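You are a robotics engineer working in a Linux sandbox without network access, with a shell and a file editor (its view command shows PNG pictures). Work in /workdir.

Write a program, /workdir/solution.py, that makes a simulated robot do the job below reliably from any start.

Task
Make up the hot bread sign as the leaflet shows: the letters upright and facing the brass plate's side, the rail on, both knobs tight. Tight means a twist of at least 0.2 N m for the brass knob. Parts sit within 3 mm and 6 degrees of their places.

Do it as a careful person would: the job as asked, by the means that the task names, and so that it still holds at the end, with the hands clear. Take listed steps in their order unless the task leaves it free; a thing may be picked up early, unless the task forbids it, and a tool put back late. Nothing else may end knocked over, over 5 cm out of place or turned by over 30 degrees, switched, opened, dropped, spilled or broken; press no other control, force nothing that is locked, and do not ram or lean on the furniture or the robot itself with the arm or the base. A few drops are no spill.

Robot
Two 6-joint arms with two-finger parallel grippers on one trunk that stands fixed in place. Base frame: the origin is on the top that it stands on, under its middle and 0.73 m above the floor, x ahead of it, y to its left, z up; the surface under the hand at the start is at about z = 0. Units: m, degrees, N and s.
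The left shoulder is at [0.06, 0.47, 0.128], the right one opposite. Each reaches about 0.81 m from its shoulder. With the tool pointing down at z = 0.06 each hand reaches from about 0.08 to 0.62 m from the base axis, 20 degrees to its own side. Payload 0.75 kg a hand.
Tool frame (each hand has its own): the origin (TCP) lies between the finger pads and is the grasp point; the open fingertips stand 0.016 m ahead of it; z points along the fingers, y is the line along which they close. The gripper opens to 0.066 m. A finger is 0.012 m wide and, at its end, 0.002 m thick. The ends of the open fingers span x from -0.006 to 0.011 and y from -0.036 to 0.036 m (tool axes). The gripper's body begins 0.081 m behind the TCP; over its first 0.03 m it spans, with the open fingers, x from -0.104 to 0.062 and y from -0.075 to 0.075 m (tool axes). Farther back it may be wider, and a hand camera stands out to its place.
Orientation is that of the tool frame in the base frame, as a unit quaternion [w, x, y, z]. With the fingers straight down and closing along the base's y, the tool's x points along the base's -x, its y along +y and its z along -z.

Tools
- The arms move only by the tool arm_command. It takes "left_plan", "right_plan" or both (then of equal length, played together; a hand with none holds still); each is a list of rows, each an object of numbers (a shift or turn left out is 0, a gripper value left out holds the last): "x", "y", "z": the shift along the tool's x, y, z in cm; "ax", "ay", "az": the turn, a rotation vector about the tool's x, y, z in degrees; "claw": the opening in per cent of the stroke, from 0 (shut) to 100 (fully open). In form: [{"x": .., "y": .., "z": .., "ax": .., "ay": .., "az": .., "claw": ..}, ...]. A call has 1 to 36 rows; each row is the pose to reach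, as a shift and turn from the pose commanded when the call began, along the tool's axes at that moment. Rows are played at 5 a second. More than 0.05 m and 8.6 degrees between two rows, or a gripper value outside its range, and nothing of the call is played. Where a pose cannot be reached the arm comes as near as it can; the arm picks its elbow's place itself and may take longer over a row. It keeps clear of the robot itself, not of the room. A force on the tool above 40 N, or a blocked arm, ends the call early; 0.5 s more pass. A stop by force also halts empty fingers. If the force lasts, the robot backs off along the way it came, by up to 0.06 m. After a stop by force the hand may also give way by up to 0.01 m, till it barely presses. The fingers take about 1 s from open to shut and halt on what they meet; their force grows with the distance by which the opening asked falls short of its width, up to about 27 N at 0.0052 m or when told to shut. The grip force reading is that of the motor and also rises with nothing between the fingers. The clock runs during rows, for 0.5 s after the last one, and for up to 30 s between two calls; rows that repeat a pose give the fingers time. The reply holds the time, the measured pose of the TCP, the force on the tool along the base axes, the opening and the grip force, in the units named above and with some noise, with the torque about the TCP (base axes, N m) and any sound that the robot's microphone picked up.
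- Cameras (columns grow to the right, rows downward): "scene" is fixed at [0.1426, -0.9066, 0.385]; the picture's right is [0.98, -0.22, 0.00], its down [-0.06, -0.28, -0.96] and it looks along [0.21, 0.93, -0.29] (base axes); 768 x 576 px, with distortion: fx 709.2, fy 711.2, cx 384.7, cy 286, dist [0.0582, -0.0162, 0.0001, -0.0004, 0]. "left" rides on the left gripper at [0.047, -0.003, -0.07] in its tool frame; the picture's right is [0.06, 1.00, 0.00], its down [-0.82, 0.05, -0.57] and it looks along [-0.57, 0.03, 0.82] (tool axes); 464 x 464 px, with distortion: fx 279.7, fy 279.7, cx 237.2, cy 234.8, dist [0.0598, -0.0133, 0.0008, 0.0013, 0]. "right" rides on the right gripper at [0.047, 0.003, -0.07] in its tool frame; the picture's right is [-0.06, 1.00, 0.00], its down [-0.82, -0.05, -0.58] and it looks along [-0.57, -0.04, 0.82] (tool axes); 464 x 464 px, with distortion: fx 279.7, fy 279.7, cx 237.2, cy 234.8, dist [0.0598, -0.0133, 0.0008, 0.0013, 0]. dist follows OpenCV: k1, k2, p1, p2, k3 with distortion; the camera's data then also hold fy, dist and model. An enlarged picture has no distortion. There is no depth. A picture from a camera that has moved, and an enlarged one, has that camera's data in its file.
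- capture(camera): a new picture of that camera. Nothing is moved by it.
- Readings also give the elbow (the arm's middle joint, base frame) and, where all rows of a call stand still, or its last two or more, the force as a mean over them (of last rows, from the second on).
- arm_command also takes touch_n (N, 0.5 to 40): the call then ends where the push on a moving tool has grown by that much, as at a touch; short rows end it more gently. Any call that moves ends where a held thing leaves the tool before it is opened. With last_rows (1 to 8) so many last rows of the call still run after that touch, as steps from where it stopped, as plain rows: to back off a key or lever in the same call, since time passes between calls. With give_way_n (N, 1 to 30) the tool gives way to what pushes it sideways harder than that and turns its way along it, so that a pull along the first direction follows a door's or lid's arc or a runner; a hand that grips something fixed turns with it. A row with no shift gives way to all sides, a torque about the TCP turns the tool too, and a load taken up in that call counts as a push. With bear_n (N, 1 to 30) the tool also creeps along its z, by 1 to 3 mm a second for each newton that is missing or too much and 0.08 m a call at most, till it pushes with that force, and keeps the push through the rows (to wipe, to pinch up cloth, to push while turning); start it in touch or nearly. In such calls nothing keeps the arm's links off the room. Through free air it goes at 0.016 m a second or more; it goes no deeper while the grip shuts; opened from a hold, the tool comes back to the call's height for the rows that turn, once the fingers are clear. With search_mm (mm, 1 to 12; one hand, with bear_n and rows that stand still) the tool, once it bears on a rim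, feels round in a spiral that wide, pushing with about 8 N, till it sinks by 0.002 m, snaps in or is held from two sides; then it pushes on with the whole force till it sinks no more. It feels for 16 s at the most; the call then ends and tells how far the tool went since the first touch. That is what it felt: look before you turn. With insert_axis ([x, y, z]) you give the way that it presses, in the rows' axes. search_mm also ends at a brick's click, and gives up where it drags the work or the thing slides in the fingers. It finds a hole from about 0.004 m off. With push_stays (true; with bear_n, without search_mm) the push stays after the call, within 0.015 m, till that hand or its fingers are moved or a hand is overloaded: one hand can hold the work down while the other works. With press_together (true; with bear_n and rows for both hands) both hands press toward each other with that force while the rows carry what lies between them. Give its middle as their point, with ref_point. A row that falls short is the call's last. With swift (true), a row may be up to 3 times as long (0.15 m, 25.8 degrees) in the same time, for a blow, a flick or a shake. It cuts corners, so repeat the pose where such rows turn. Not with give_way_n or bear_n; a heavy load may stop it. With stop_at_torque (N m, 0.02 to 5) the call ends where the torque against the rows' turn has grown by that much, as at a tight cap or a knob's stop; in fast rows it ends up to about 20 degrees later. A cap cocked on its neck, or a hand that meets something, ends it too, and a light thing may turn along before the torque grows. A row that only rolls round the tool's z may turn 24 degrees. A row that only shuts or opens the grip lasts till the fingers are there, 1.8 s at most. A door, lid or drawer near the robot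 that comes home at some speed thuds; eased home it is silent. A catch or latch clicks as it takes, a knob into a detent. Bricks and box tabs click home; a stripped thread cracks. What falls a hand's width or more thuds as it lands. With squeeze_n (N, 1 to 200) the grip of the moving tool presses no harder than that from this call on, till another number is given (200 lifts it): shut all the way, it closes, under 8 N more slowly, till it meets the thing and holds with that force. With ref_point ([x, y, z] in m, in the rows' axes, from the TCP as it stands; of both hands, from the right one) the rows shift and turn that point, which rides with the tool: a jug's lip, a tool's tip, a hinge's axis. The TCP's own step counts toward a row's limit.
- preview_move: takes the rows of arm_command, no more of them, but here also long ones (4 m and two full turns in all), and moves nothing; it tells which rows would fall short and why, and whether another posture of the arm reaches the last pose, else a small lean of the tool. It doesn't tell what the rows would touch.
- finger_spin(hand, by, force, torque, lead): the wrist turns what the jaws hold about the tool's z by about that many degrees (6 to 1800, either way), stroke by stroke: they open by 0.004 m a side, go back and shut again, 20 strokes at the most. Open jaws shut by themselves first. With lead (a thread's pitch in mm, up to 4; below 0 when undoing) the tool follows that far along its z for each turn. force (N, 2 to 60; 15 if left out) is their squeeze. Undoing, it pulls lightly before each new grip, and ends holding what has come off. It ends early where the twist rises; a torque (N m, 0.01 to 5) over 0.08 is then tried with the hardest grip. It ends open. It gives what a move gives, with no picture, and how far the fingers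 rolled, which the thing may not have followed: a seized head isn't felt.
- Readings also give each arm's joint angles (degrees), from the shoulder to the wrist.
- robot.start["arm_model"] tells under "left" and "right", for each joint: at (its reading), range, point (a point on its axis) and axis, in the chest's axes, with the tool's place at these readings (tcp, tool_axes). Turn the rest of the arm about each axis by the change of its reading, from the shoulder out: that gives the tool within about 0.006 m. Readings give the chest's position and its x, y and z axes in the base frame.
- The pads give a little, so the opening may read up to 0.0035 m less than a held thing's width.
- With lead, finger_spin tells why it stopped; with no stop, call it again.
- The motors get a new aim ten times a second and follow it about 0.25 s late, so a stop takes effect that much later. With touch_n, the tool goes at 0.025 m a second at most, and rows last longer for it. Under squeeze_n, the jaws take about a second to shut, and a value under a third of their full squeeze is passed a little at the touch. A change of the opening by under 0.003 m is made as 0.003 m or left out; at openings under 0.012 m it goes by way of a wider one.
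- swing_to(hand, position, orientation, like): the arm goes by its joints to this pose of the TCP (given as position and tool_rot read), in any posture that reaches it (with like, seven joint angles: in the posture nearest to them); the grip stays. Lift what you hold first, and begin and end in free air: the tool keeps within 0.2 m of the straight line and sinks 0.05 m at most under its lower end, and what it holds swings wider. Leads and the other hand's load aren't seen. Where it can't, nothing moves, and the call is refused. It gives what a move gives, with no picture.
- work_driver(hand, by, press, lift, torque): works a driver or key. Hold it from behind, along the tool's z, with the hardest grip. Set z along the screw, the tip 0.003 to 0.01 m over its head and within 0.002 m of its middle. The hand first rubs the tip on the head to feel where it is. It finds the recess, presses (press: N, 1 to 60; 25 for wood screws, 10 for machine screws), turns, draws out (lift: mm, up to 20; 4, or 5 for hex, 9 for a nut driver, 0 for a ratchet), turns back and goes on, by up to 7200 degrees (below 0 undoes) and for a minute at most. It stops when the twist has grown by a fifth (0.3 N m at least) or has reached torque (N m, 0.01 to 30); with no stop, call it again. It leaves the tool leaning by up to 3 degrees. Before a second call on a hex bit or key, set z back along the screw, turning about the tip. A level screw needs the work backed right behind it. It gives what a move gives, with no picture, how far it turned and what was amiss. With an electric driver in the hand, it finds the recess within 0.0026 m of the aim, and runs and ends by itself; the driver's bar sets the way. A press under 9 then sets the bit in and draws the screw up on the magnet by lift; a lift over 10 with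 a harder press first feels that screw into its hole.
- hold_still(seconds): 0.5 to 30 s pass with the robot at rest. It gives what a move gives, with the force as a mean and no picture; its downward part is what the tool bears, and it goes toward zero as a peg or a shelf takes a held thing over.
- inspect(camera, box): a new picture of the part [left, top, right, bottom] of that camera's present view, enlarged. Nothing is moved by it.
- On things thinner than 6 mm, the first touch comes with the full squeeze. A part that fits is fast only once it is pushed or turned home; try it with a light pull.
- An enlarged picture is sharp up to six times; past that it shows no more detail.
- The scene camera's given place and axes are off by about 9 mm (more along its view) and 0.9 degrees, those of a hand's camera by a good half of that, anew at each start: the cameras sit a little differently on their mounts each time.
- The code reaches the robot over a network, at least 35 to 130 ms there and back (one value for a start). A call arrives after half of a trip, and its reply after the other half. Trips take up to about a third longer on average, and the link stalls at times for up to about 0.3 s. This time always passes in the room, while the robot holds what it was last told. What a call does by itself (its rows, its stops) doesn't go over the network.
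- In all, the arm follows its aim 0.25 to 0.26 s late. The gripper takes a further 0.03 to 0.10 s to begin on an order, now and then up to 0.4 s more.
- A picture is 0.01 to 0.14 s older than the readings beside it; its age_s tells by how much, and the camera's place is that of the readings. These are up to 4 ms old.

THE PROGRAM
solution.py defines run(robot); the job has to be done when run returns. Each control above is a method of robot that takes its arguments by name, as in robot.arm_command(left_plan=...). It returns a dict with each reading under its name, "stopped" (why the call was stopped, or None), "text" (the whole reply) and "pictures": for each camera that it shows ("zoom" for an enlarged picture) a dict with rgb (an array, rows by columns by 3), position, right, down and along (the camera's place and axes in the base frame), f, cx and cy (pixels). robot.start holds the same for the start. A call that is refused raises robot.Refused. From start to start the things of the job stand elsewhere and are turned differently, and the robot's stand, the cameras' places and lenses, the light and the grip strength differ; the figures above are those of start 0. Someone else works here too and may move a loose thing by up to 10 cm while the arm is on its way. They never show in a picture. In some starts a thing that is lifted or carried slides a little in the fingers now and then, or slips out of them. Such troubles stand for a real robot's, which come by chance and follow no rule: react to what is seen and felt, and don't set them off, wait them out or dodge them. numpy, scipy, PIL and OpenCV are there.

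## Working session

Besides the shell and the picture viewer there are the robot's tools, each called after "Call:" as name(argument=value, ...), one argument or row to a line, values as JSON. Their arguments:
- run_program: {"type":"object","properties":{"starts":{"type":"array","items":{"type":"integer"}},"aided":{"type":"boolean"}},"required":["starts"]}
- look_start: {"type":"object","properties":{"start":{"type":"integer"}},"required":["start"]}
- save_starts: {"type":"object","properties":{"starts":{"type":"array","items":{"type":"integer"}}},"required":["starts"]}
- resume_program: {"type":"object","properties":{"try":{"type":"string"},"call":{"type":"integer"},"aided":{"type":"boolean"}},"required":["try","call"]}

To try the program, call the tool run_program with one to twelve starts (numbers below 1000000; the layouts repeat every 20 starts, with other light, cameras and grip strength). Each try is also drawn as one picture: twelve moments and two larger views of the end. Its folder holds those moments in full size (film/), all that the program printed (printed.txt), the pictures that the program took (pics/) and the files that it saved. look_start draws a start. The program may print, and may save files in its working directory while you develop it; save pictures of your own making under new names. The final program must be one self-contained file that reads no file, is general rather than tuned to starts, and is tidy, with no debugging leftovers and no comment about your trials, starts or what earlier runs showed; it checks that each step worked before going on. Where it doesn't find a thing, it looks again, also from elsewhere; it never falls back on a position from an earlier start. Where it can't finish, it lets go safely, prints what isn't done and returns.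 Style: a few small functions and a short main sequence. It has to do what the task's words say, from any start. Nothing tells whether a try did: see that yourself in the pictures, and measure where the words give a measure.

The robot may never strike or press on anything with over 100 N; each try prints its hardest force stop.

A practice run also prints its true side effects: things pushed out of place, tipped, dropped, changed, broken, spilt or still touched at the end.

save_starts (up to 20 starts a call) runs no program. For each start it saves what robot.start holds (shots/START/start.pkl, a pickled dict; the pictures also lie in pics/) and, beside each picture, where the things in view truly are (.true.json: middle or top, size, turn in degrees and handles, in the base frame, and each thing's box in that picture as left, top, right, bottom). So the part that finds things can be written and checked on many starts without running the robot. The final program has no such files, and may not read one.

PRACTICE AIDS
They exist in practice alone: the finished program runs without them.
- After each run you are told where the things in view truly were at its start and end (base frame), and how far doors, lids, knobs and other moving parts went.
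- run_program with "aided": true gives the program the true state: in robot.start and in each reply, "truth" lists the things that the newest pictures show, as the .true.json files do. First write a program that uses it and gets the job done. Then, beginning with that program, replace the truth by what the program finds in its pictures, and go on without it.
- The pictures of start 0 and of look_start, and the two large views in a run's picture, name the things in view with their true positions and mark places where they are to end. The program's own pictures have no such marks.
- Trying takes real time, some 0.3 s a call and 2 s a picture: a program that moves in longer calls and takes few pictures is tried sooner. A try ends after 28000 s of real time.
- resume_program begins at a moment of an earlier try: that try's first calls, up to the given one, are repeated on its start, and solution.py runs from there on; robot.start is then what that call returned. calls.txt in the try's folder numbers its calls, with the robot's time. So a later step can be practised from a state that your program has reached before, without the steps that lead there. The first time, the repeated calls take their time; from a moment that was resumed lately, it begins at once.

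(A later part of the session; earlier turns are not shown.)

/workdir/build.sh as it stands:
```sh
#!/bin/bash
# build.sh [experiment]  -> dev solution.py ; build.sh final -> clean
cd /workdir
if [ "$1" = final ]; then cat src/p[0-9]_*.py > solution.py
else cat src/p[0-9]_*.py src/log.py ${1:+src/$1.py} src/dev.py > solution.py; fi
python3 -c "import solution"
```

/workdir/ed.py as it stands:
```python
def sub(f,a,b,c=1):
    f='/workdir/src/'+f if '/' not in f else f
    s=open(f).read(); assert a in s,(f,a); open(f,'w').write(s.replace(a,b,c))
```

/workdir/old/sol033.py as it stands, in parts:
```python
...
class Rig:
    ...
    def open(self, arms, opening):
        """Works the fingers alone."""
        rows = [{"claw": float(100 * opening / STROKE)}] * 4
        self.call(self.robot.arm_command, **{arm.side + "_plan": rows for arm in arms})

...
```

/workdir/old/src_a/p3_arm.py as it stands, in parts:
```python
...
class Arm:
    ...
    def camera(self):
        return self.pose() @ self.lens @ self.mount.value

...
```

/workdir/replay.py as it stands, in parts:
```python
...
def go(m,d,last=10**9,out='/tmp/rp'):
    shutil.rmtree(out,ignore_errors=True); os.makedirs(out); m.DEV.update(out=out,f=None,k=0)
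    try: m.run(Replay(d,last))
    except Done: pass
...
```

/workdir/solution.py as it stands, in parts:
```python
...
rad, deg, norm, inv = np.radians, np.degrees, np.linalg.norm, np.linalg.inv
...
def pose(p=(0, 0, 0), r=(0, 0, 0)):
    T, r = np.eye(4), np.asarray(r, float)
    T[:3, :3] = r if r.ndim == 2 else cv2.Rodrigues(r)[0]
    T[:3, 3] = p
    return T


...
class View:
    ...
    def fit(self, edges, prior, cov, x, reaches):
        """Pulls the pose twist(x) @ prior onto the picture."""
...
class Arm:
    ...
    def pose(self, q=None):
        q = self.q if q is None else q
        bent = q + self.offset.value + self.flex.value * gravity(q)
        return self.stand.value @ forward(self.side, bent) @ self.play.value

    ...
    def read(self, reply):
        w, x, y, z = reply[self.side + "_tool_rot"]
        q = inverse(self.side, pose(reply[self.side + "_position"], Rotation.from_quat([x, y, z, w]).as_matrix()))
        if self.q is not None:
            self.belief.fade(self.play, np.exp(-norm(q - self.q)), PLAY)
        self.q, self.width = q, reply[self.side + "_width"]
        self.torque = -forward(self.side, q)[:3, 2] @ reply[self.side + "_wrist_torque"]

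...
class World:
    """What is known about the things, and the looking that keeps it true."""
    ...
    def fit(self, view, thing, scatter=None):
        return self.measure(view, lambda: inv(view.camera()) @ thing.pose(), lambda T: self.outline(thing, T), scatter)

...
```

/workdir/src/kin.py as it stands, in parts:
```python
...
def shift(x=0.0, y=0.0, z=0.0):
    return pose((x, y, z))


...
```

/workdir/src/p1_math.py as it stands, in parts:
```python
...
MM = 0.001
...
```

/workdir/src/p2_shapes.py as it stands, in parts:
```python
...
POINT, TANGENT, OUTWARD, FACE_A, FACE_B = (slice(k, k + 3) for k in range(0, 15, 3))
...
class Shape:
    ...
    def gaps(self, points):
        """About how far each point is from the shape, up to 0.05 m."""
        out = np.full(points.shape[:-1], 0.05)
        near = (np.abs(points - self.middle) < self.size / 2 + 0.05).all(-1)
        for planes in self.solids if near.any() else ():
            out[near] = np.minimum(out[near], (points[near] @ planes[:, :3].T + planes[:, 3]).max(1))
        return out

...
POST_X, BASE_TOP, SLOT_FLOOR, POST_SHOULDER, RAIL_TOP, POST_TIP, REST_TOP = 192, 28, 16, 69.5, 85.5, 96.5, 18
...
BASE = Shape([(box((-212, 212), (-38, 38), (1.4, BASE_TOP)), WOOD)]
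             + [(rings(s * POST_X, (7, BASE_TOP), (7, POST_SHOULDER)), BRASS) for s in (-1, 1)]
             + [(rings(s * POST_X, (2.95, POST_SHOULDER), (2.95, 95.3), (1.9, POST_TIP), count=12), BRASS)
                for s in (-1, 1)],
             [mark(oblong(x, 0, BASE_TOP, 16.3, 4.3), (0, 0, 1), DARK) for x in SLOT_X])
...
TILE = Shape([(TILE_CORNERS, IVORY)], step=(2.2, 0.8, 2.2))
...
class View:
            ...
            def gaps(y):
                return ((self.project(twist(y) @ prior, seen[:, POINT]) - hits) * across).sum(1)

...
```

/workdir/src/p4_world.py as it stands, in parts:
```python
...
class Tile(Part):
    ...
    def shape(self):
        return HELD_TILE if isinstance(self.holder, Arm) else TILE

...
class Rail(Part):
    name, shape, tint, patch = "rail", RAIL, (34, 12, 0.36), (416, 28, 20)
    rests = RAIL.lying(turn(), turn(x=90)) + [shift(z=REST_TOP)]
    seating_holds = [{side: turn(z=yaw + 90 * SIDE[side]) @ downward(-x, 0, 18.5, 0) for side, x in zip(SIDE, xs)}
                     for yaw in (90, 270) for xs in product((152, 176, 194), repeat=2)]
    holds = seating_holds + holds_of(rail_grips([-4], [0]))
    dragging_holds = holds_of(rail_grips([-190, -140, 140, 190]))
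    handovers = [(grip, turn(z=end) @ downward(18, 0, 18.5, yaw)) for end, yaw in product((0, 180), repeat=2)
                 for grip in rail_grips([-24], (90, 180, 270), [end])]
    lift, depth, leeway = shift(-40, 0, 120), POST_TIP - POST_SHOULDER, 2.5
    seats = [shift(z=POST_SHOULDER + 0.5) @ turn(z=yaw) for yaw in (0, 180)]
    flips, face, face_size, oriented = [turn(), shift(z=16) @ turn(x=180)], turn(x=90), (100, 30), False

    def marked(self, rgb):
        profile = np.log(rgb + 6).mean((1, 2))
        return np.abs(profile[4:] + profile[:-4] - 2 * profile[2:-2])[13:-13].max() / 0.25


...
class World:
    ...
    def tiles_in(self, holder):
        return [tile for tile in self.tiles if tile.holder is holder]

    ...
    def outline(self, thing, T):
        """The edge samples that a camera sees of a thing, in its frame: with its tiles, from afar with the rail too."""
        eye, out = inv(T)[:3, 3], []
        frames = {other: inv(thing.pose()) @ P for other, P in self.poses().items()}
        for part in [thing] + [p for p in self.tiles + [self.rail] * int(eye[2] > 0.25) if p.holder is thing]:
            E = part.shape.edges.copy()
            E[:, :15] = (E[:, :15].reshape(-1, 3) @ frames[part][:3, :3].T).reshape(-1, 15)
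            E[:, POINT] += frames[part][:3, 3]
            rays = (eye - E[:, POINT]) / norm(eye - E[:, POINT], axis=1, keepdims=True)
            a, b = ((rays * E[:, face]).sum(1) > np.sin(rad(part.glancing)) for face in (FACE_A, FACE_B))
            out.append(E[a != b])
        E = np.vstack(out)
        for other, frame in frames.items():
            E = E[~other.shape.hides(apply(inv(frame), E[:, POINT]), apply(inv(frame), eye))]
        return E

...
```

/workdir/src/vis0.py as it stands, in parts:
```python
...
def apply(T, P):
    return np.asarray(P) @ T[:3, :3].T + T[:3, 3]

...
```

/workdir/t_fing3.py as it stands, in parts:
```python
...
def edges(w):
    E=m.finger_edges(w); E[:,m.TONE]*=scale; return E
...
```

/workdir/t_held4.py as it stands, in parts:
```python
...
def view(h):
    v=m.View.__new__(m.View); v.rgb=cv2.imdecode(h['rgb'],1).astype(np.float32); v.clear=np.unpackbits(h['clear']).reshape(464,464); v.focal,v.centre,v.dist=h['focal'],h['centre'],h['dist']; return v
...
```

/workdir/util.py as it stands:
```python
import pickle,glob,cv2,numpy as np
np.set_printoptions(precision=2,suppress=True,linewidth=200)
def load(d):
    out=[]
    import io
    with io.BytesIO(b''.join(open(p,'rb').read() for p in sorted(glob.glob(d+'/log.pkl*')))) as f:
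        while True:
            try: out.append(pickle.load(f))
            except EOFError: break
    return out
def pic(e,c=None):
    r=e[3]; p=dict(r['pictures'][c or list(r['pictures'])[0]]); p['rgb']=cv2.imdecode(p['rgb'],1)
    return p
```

View /workdir/pics/m.png

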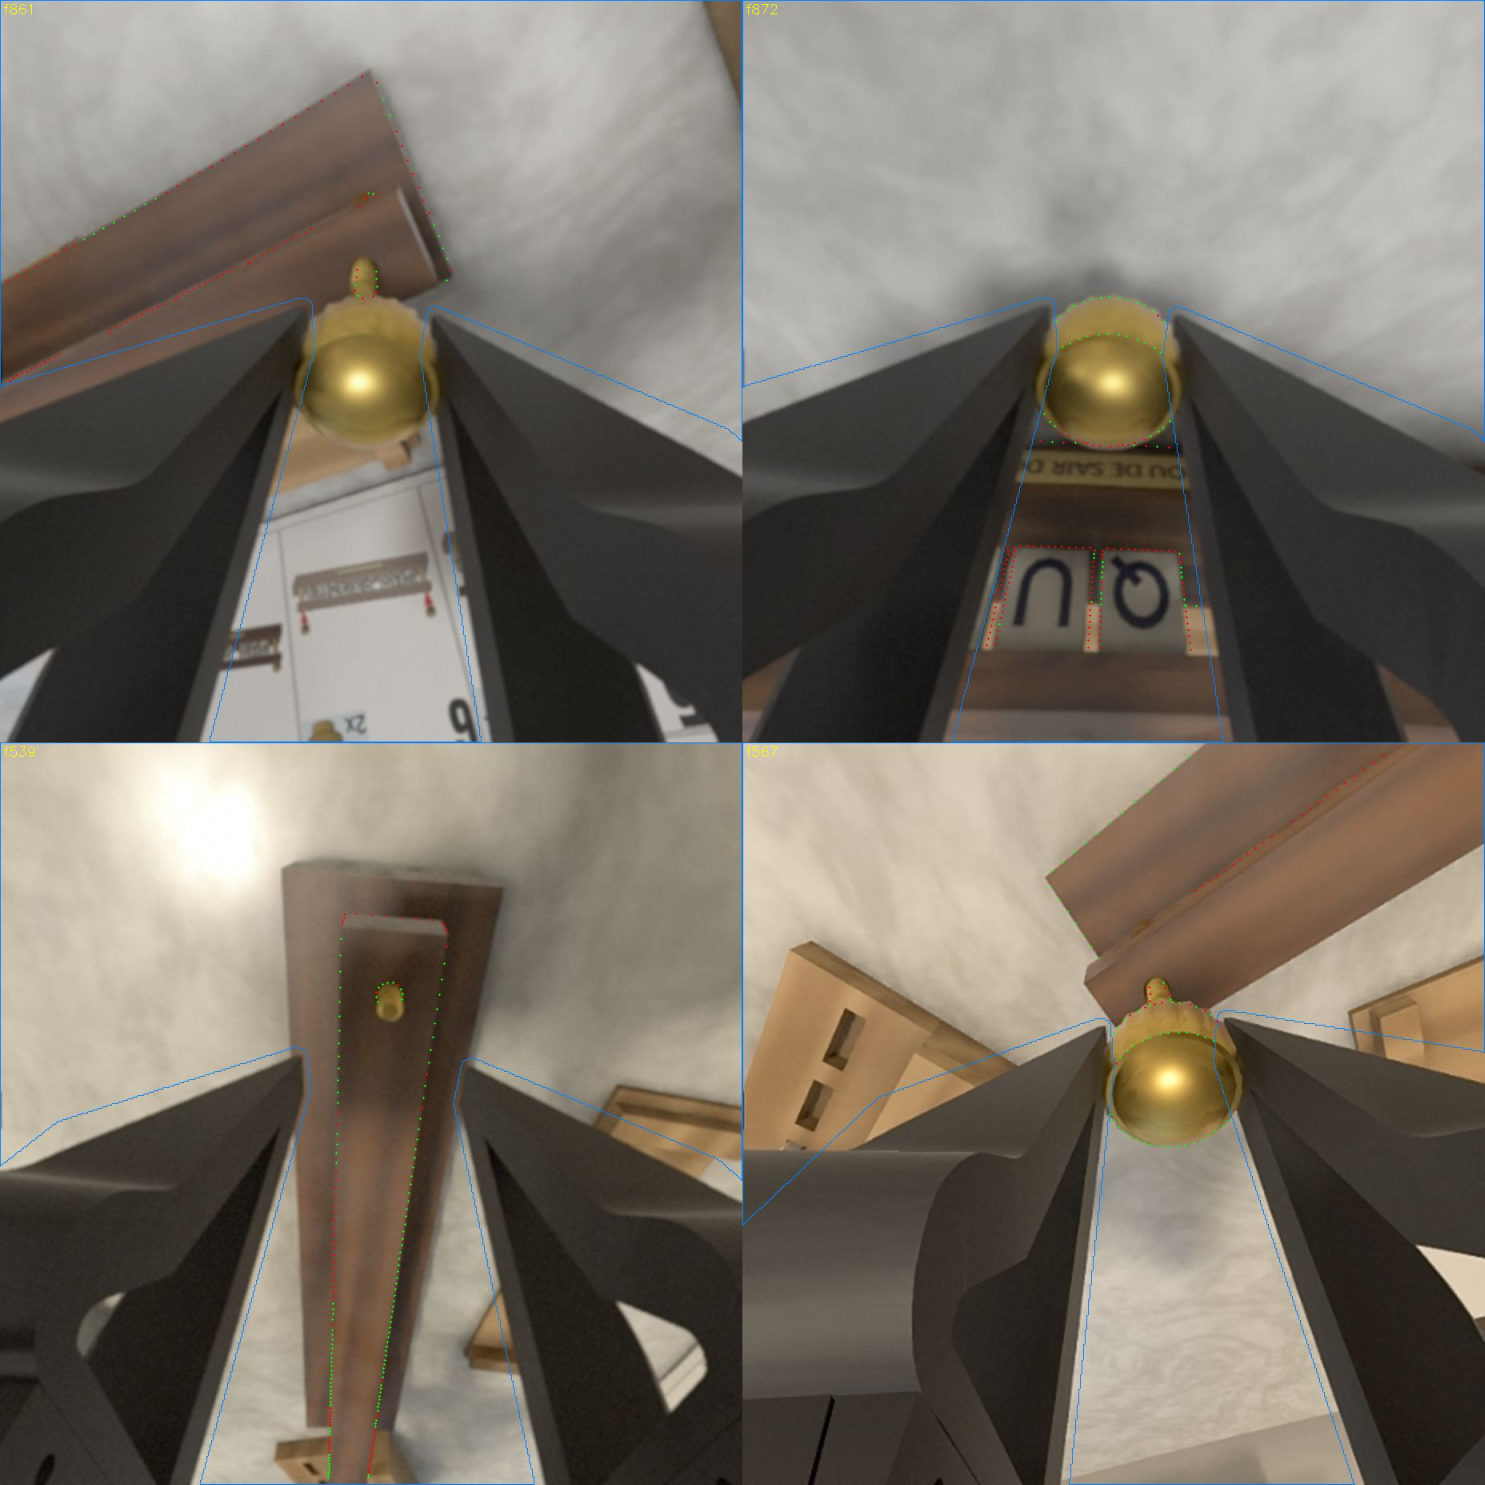

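```bash
cd /workdir && cat replay.py; cat t_graze2.py | head -60
```

```text
import sys,os,shutil,importlib.util
from util import *
class Done(BaseException): pass
class Replay:
    replay=True
    class Refused(Exception): pass
    def __init__(s,d,last=10**9):
        s.L=[e for e in load(d) if e[3]]; s.i=0; s.n=0; s.start=s.get(0); s.last=last
    def get(s,i):
        e=s.L[i]; r=dict(e[3]); r['pictures']={c:pic(e,c) for c in r['pictures']}; s.n=e[0]; return r
    def note(s,*a,**k): pass
    def __getattr__(s,name):
        def call(**kw):
            if s.i+1>=len(s.L) or s.n>=s.last: raise Done
            if name in('capture','inspect'):
                s.i+=1
                while s.L[s.i][1]!=name:
                    s.i+=1
                    if s.i>=len(s.L): raise Done
                if s.L[s.i][2]['camera']!=kw['camera']: print('diverged at',s.n); raise Done
            elif s.L[s.i+1][1]==name: s.i+=1
            else: return s.get(max(i for i in range(s.i+1) if 'left_width' in s.L[i][3]))
            return s.get(s.i)
        return call
def module(path):
    sp=importlib.util.spec_from_file_location('sol',path); m=importlib.util.module_from_spec(sp); sp.loader.exec_module(m); return m
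def go(m,d,last=10**9,out='/tmp/rp'):
    shutil.rmtree(out,ignore_errors=True); os.makedirs(out); m.DEV.update(out=out,f=None,k=0)
    try: m.run(Replay(d,last))
    except Done: pass
if __name__=='__main__':
    go(module('/workdir/solution.py'),sys.argv[1],int(sys.argv[2]) if len(sys.argv)>2 else 10**9)
"""Collects, for base side faces seen at a small angle, the colour just inside the top edge, on the face and outside."""
import sys,re,glob,os,types,pickle
from replay import *
from multiprocessing import Pool
def job(d):
    m=types.ModuleType('sol'); exec(open(d+'/solution.py').read(),m.__dict__); m.overlay=lambda *a,**k:None
    R=[]; sees0=m.World.sees
    def sees(w,view,thing):
        r=sees0(w,view,thing)
        if r and thing is w.base and len(view.rgb)==464:
            T=m.inv(view.camera())@thing.pose(); eye=m.inv(T)[:3,3]
            if eye[2]<.26:
                E=w.outline(thing,T); E=E[(abs(E[:,2]-.0014)<1e-4)]
                for ax,s in((0,1),(0,-1),(1,1),(1,-1)):
                    F=E[abs(E[:,ax]*s-(.212,.038)[ax])<1e-4]
                    if not len(F): continue
                    F=F[view.shows(view.project(T,F[:,:3]))]
                    if len(F)<8: continue
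                    G=F.copy(); G[:,2]=m.BASE_TOP/1000
                    pb,pt=view.project(T,F[:,:3]),view.project(T,G[:,:3])
                    M=F.copy(); M[:,2]=(F[:,2]+G[:,2])/2
                    h,n,c=view.match(T,M,10); wd=((pb-pt)*n).sum(1); pos=((h-pt)*n).sum(1)
                    cos=np.median((eye[ax]-F[:,ax])*s/np.linalg.norm(eye-F[:,:3],axis=1))
                    st=np.arange(-14,14.1,.5); prof=view.colours(((pb+pt)/2)[:,None]+st[:,None]*n[:,None]).mean(0)
                    R.append((d,view.n,ax,cos,np.median(wd),np.median(pos),prof,getattr(view.arm.load,'name','')))
        return r
    m.World.sees=sees
    go(m,d,out='/tmp/gz2/'+d[5:]); return R
if __name__=='__main__':
    D=sorted(sum((glob.glob(f'runs/{g}*') for g in sys.argv[1].split(',')),[]))
    with Pool(2) as P: R=sum(P.map(job,D,1),[])
    pickle.dump(R,open('/tmp/gz2.pkl','wb')); print(len(R))
```

```bash
cd /workdir && export OMP_NUM_THREADS=1 OPENBLAS_NUM_THREADS=1 && cat > t_shade.py <<'E'
import sys,re,glob,os,types,pickle
from replay import *
from multiprocessing import Pool
def job(d):
    m=types.ModuleType('sol'); exec(open(d+'/solution.py').read(),m.__dict__); m.overlay=lambda *a,**k:None
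    R=[]; sees0=m.World.sees
    def sees(w,view,thing):
        if thing is w.base and w.rail.holder is w.base:
            T=m.inv(view.camera())@thing.pose(); eye=m.inv(T)[:3,3]
            a=w.fit(view,thing)[0]
            tiles=w.tiles; w.tiles=[]; b=w.fit(view,thing)[0]; w.tiles=tiles
            R.append((d,view.n,eye[2],a.share,a.count,b.share,b.count,getattr(view.arm.load,'name','')))
        return sees0(w,view,thing)
    m.World.sees=sees
    go(m,d,out='/tmp/sh/'+d[5:]); return R
if __name__=='__main__':
    D=sorted(sum((glob.glob(f'runs/{g}*') for g in sys.argv[1].split(',')),[]))
    with Pool(2) as P: R=sum(P.map(job,D,1),[])
    pickle.dump(R,open('/tmp/sh.pkl','wb'))
    for r in R:
        if r[4]!=r[6] or r[3]<.7: print(r[0][5:],r[1],'%.2f  %.2f/%d -> %.2f/%d %s'%r[2:])
E
timeout 570 python3 t_shade.py 049
```

```text
Setback: the rail is no longer where it was
Setback: the knob is no longer where it was
Setback: the arm fell short: stopped in row 3 (right hand): the held thing left the tool; the commanded pose is now the measured one
Setback: the base is no longer where it was
049_start152 861 0.20  0.49/111 -> 0.50/108 knob
049_start152 866 0.28  0.70/355 -> 0.64/268 knob
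049_start152 872 0.14  0.31/130 -> 0.20/47 knob
049_start152 874 0.09  0.54/79 -> 0.41/49 knob
049_start228 547 0.30  0.68/350 -> 0.64/287 
049_start228 550 0.29  0.70/421 -> 0.67/333 
049_start228 566 0.21  0.48/49 -> 0.48/49 knob
049_start228 567 0.21  0.48/49 -> 0.48/49 knob
049_start304 469 0.21  0.66/73 -> 0.66/73 knob
049_start304 470 0.21  0.65/74 -> 0.65/74 knob
049_start304 472 0.19  0.50/70 -> 0.50/64 knob
049_start304 681 0.12  0.71/117 -> 0.41/58 knob
049_start304 683 0.08  0.75/99 -> 0.41/42 knob
049_start316 478 0.17  0.58/78 -> 0.37/52 knob
049_start316 502 0.22  0.69/84 -> 0.72/78 knob
049_start316 503 0.21  0.74/78 -> 0.75/74 knob
049_start316 506 0.20  0.53/81 -> 0.47/73 knob
049_start316 716 0.29  0.70/415 -> 0.66/325 
049_start316 725 0.28  0.79/187 -> 0.79/148 
049_start316 733 0.28  0.78/666 -> 0.73/509 
049_start400 561 0.19  0.92/46 -> 0.94/45 knob
049_start400 766 0.18  0.69/75 -> 0.68/73 knob
049_start401 759 0.17  0.77/42 -> 0.79/39 knob
049_start401 761 0.13  0.00/0 -> 0.00/0 knob
049_start402 491 0.15  0.68/29 -> 0.72/25 knob
049_start402 516 0.28  0.61/497 -> 0.51/354 
049_start402 527 0.27  0.00/0 -> 0.00/0 
049_start402 531 0.27  0.00/0 -> 0.00/0 
049_start402 536 0.28  0.73/327 -> 0.67/217 
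049_start402 573 0.14  0.60/89 -> 0.41/44 knob
049_start402 575 0.10  0.54/77 -> 0.43/43 knob
049_start402 598 0.18  0.69/76 -> 0.69/76 knob
```

```bash
cd /workdir && export OMP_NUM_THREADS=1 OPENBLAS_NUM_THREADS=1 && python3 - <<'E'
s=open('t_shade.py').read()
s=s.replace("if thing is w.base and w.rail.holder is w.base:","if thing is w.base and w.tiles_in(thing):")
s=s.replace("tiles=w.tiles; w.tiles=[]; b=w.fit(view,thing)[0]; w.tiles=tiles","""E0=E=m.BASE.edges
            for t in w.tiles_in(thing): E=E[t.shape.gaps(m.apply(m.inv(t.place.value),E[:,:3]))>.002]
            m.BASE.edges=E; b=w.fit(view,thing)[0]; m.BASE.edges=E0""")
s=s.replace("getattr(view.arm.load,'name','')))","getattr(view.arm.load,'name',''),w.rail.holder is w.base,np.abs(a.x-b.x)[:3].max()*1000))")
s=s[:s.index("    for r in R:")]+'''    for on in (False,True):
      for near in (True,False):
        A=np.array([r[3:7]+(r[9],) for r in R if r[8]==on and (r[2]<.25)==near and r[4]>r[6]>0])
        print(on,near,len(A),np.percentile(A[:,0],(0,5,25,50)),np.percentile(A[:,2],(0,5,25,50)),'marks hit',((A[:,0]*A[:,1]-A[:,2]*A[:,3]).sum()/(A[:,1]-A[:,3]).sum()).round(2),np.percentile(A[:,4],(50,90,100)))
    for r in R:
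        if r[8] and (r[4]!=r[6] or r[3]<.7): print(r[0][5:],r[1],'%.2f  %.2f/%d -> %.2f/%d %s'%r[2:8])
'''
open('t_shade.py','w').write(s)
E
timeout 575 python3 t_shade.py 049
```

```text
Setback: the arm fell short: stopped in row 3 (right hand): the held thing left the tool; the commanded pose is now the measured one
False True 202 [0.44 0.69 0.85 0.88] [0.62 0.83 0.9  0.93] marks hit 0.14 [0.01 0.04 1.19]
False False 94 [0.79 0.81 0.84 0.87] [0.83 0.88 0.92 0.96] marks hit 0.14 [0.02 0.07 0.11]
True True 24 [0.31 0.48 0.54 0.67] [0.42 0.79 0.85 0.88] marks hit 0.22 [0.07 0.69 1.16]
True False 8 [0.61 0.64 0.69 0.7 ] [0.79 0.82 0.88 0.91] marks hit 0.07 [0.07 0.14 0.17]
049_start152 861 0.20  0.49/111 -> 0.81/64 knob
049_start152 866 0.28  0.70/355 -> 0.91/273 knob
049_start152 872 0.14  0.31/130 -> 0.42/95 knob
049_start152 874 0.09  0.54/79 -> 0.80/44 knob
049_start187 590 0.18  0.79/38 -> 1.00/17 knob
049_start228 547 0.30  0.68/350 -> 0.92/244 
049_start228 550 0.29  0.70/421 -> 0.92/313 
049_start228 566 0.21  0.48/49 -> 0.84/27 knob
049_start228 567 0.21  0.48/49 -> 0.87/27 knob
049_start228 570 0.19  0.82/45 -> 0.89/22 knob
049_start241 794 0.17  0.84/44 -> 1.00/37 knob
049_start304 469 0.21  0.66/73 -> 0.92/40 knob
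049_start304 470 0.21  0.65/74 -> 0.90/41 knob
049_start304 472 0.19  0.50/70 -> 0.95/37 knob
049_start304 681 0.12  0.71/117 -> 0.99/83 knob
049_start304 683 0.08  0.75/99 -> 0.91/70 knob
049_start316 478 0.17  0.58/78 -> 0.89/46 knob
049_start316 502 0.22  0.69/84 -> 0.88/50 knob
049_start316 503 0.21  0.74/78 -> 0.84/46 knob
049_start316 506 0.20  0.53/81 -> 0.85/49 knob
049_start316 716 0.29  0.70/415 -> 0.92/302 
049_start316 725 0.28  0.79/187 -> 0.88/166 
049_start316 733 0.28  0.78/666 -> 0.93/552 
049_start400 561 0.19  0.92/46 -> 0.86/24 knob
049_start400 766 0.18  0.69/75 -> 0.86/54 knob
049_start401 759 0.17  0.77/42 -> 0.96/33 knob
049_start401 761 0.13  0.00/0 -> 0.00/0 knob
049_start402 491 0.15  0.68/29 -> 0.90/22 knob
049_start402 516 0.28  0.61/497 -> 0.79/379 
049_start402 527 0.27  0.00/0 -> 0.00/0 
049_start402 531 0.27  0.00/0 -> 0.00/0 
049_start402 536 0.28  0.73/327 -> 0.88/270 
049_start402 573 0.14  0.60/89 -> 0.86/63 knob
049_start402 575 0.10  0.54/77 -> 0.79/51 knob
049_start402 598 0.18  0.69/76 -> 0.99/53 knob
```

```bash
cd /workdir && export OMP_NUM_THREADS=1 OPENBLAS_NUM_THREADS=1 && python3 - <<'E'
from ed import sub
sub('p4_world.py','''            E = part.shape.edges.copy()
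''','''            E = part.shape.edges.copy()
            for tile in self.tiles_in(part):  # The rim of a slot shows only while the slot is empty.
                E = E[TILE.gaps(apply(inv(tile.place.value), E[:, POINT])) > 2 * MM]
''')
E
./build.sh && (time python3 replay.py runs/049_start228) 2>&1 | tail -5; grep -c sees /tmp/rp/dev.txt; grep -e TROUBLE -e 'MISSES base' -e 'MISSES rail' -e END /tmp/rp/dev.txt; tail -2 /tmp/rp/dev.txt; echo; grep -h 'sees rail.*\[0. -\?0. 70\|sees rail.* 70\.[0-9]*\]\|sees rail.* 69\.[0-9]*\]\|MISSES rail' runs/04[0-9]_*/dev.txt | cut -c1-120 | sort -k5 | head -24
```

```text
diverged at 346

real	1m59.847s
user	1m59.116s
sys	0m0.157s
102
310 TROUBLE something is in the way
312 TROUBLE the arm fell short: None
315 TROUBLE the arm fell short: None
315 TROUBLE the arm fell short: None
315 TROUBLE the arm fell short: None
315 TROUBLE the fingers do not hold the tile
315 TROUBLE the arm fell short: None
315 TROUBLE the arm fell short: None
321 TROUBLE the arm fell short: None
323 TROUBLE the arm fell short: None
324 TROUBLE the arm fell short: None
330 TROUBLE the arm fell short: None
331 TROUBLE the arm fell short: None
331 TROUBLE the arm fell short: None
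334 TROUBLE the arm fell short: None
334 TROUBLE the arm fell short: None
336 TROUBLE the arm fell short: None
337 TROUBLE the arm fell short: None
346 TROUBLE the arm fell short: None
346 END real 119 cpu 119
346 TROUBLE the arm fell short: None
346 END real 119 cpu 119

539 l MISSES rail 0.47/198 0.64/196 -> [0. -0. 70.] [0. 0. 180.]
451 r sees rail 0.53/169 0.72/167 d[4.1 0.1 -0.1] [-0. 0.1 0.1] -> [0. 0. 69.9] [-0. -0. -0.]
609 l sees rail 0.55/176 0.75/176 d[-2.3 0.3 0. ] [0. -0.1 0. ] -> [0. 0. 70.] [0. -0.1 0. ]
639 l sees rail 0.55/195 0.58/193 d[1.1 0.4 0.7] [-0. -0.2 -0. ] -> [-0.1 -0. 70.4] [-0. -0.2 -180. ]
625 l sees rail 0.57/183 0.57/183 d[-0.3 -0.3 0.5] [0. -0.1 -0.1] -> [0. 0. 70.2] [0. -0.1 179.9]
634 l sees rail 0.59/190 0.59/190 d[1.2 0.6 0.7] [-0. -0.2 -0.1] -> [-0.1 -0. 70.4] [-0. -0.2 180. ]
614 r sees rail 0.59/209 0.76/206 d[4.7 -0.4 -0.1] [0. 0.1 -0. ] -> [0.1 0. 70.2] [0. -0. 180.]
459 l sees rail 0.60/203 0.87/205 d[1.8 -0.5 0.8] [-0. -0.3 -0.1] -> [0. -0. 70.4] [-0. -0.2 -0. ]
515 r sees rail 0.62/189 0.62/188 d[-0.3 0.4 0. ] [0. 0.2 0.1] -> [-0.1 -0. 70.3] [0. -0.1 179.9]
613 l sees rail 0.63/203 0.59/207 d[-0.6 -0. 0.5] [-0. -0.1 -0.1] -> [0. 0. 70.2] [-0. -0.1 180. ]
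610 r sees rail 0.65/188 0.65/188 d[-0.2 -0.1 0.1] [-0. 0.1 0. ] -> [0. 0. 70.1] [-0. 0. 180.]
549 r sees rail 0.65/193 0.66/192 d[0.4 0.1 0.5] [0. 0.2 0.1] -> [-0. 0. 70.4] [0. 0. -180.]
532 l sees rail 0.65/204 0.66/204 d[0.6 -0.7 0.1] [0. -0.1 -0.1] -> [-0.1 0.1 70.1] [0. -0.1 179.9]
610 r sees rail 0.66/195 0.65/195 d[-0.4 0.2 -0.1] [0. 0.1 0. ] -> [-0.1 0. 69.9] [0. 0. -180.]
538 r sees rail 0.66/203 0.74/203 d[-0. -0.4 0.2] [0. 0.1 0. ] -> [0. 0. 69.8] [0. 0.1 180. ]
606 r sees rail 0.68/193 0.68/193 d[0.3 0. 0.1] [0. 0.1 0. ] -> [0. 0. 70.] [-0. 0. 179.9]
610 r sees rail 0.68/209 0.68/209 d[1.2 -0.1 0. ] [0. 0.1 0.1] -> [-0. 0. 70.1] [0. -0. 0.]
605 l sees rail 0.68/215 0.68/215 d[-0.2 -0.1 -0.2] [0. -0.1 -0.1] -> [0. 0. 69.9] [-0. -0.1 179.9]
618 r sees rail 0.69/199 0.69/199 d[-0.3 0.4 0.3] [-0. 0.2 0.1] -> [0. -0. 70.1] [-0. 0. -180.]
537 l sees rail 0.70/192 0.69/190 d[0.1 -0.1 -0.8] [-0. -0. -0.1] -> [-0. 0. 69.7] [-0. 0. 179.9]
622 l sees rail 0.70/198 0.70/198 d[0. 0.2 -0.3] [0. -0.1 0. ] -> [-0. -0. 69.9] [0. -0. -180.]
569 r sees rail 0.70/199 0.69/198 d[0.6 -0.1 -0.1] [0. 0.1 0.1] -> [-0. 0. 70.2] [-0. -0.1 -179.9]
533 r sees rail 0.70/215 0.69/215 d[0.8 -0.4 -0. ] [0. 0.1 0. ] -> [-0.1 0.1 70.1] [0. 0. 180.]
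564 l sees rail 0.71/194 0.71/194 d[-0. 0.3 0.4] [-0. -0.2 -0. ] -> [-0. -0. 70.2] [-0. -0.2 180. ]
```

```bash
cd /workdir && export OMP_NUM_THREADS=1 OPENBLAS_NUM_THREADS=1 && cat > t_railg.py <<'E'
import sys,re,glob,os,types,pickle
from replay import *
from multiprocessing import Pool
def job(d):
    m=types.ModuleType('sol'); exec(open(d+'/solution.py').read(),m.__dict__); m.overlay=lambda *a,**k:None
    R=[]; sees0=m.World.sees
    def sees(w,view,thing):
        if isinstance(thing,m.Knob): raise Done
        if thing is w.rail:
            a=w.fit(view,thing)[0]
            thing.glancing=13; b=w.fit(view,thing)[0]; thing.glancing=0
            R.append((d,view.n,type(thing.holder).__name__,a.share,a.count,b.share,b.count,np.abs(a.x-b.x)[:3].max()*1000))
        return sees0(w,view,thing)
    m.World.sees=sees
    go(m,d,out='/tmp/sh/'+d[5:]); return R
if __name__=='__main__':
    D=sorted(sum((glob.glob(f'runs/{g}*') for g in sys.argv[1].split(',')),[]))
    with Pool(2) as P: R=sum(P.map(job,D,1),[])
    for h in ('NoneType','Arm','Base'):
        A=np.array([r[3:] for r in R if r[2]==h]); print(h,len(A),np.percentile(A[:,0],(0,5,25,50)),np.percentile(A[:,2],(0,5,25,50)),np.percentile(A[:,4],(50,90,100)))
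    for r in R:
        if abs(r[3]-r[5])>.06: print(r[0][5:],r[1],'%s  %.2f/%d -> %.2f/%d %.1f'%r[2:])
E
timeout 575 python3 t_railg.py 049,046
```

```text
(no output)
```

```bash
cd /workdir && export OMP_NUM_THREADS=1 OPENBLAS_NUM_THREADS=1 && pkill -f t_railg; timeout 575 python3 t_railg.py 049
```

```text
Setback: the rail is no longer where it was
NoneType 50 [0.68 0.73 0.78 0.83] [0.68 0.73 0.78 0.83] [0.   0.02 0.61]
Arm 20 [0.77 0.8  0.88 0.91] [0.77 0.8  0.88 0.91] [0.   0.   0.27]
Base 19 [0.47 0.52 0.64 0.74] [0.55 0.59 0.66 0.74] [0.   0.02 1.01]
049_start228 539 Base  0.47/198 -> 0.67/190 0.0
```

```bash
cd /workdir && python3 - <<'E'
from ed import sub
sub('p4_world.py','''    lift, depth, leeway = shift(-40, 0, 120), POST_TIP - POST_SHOULDER, 2.5
''','''    lift, depth, leeway, glancing = shift(-40, 0, 120), POST_TIP - POST_SHOULDER, 2.5, 13
''')
E
./build.sh; df -h /workdir | tail -1
```

```text
/dev/vda        252G   17G   65G  20% /
```

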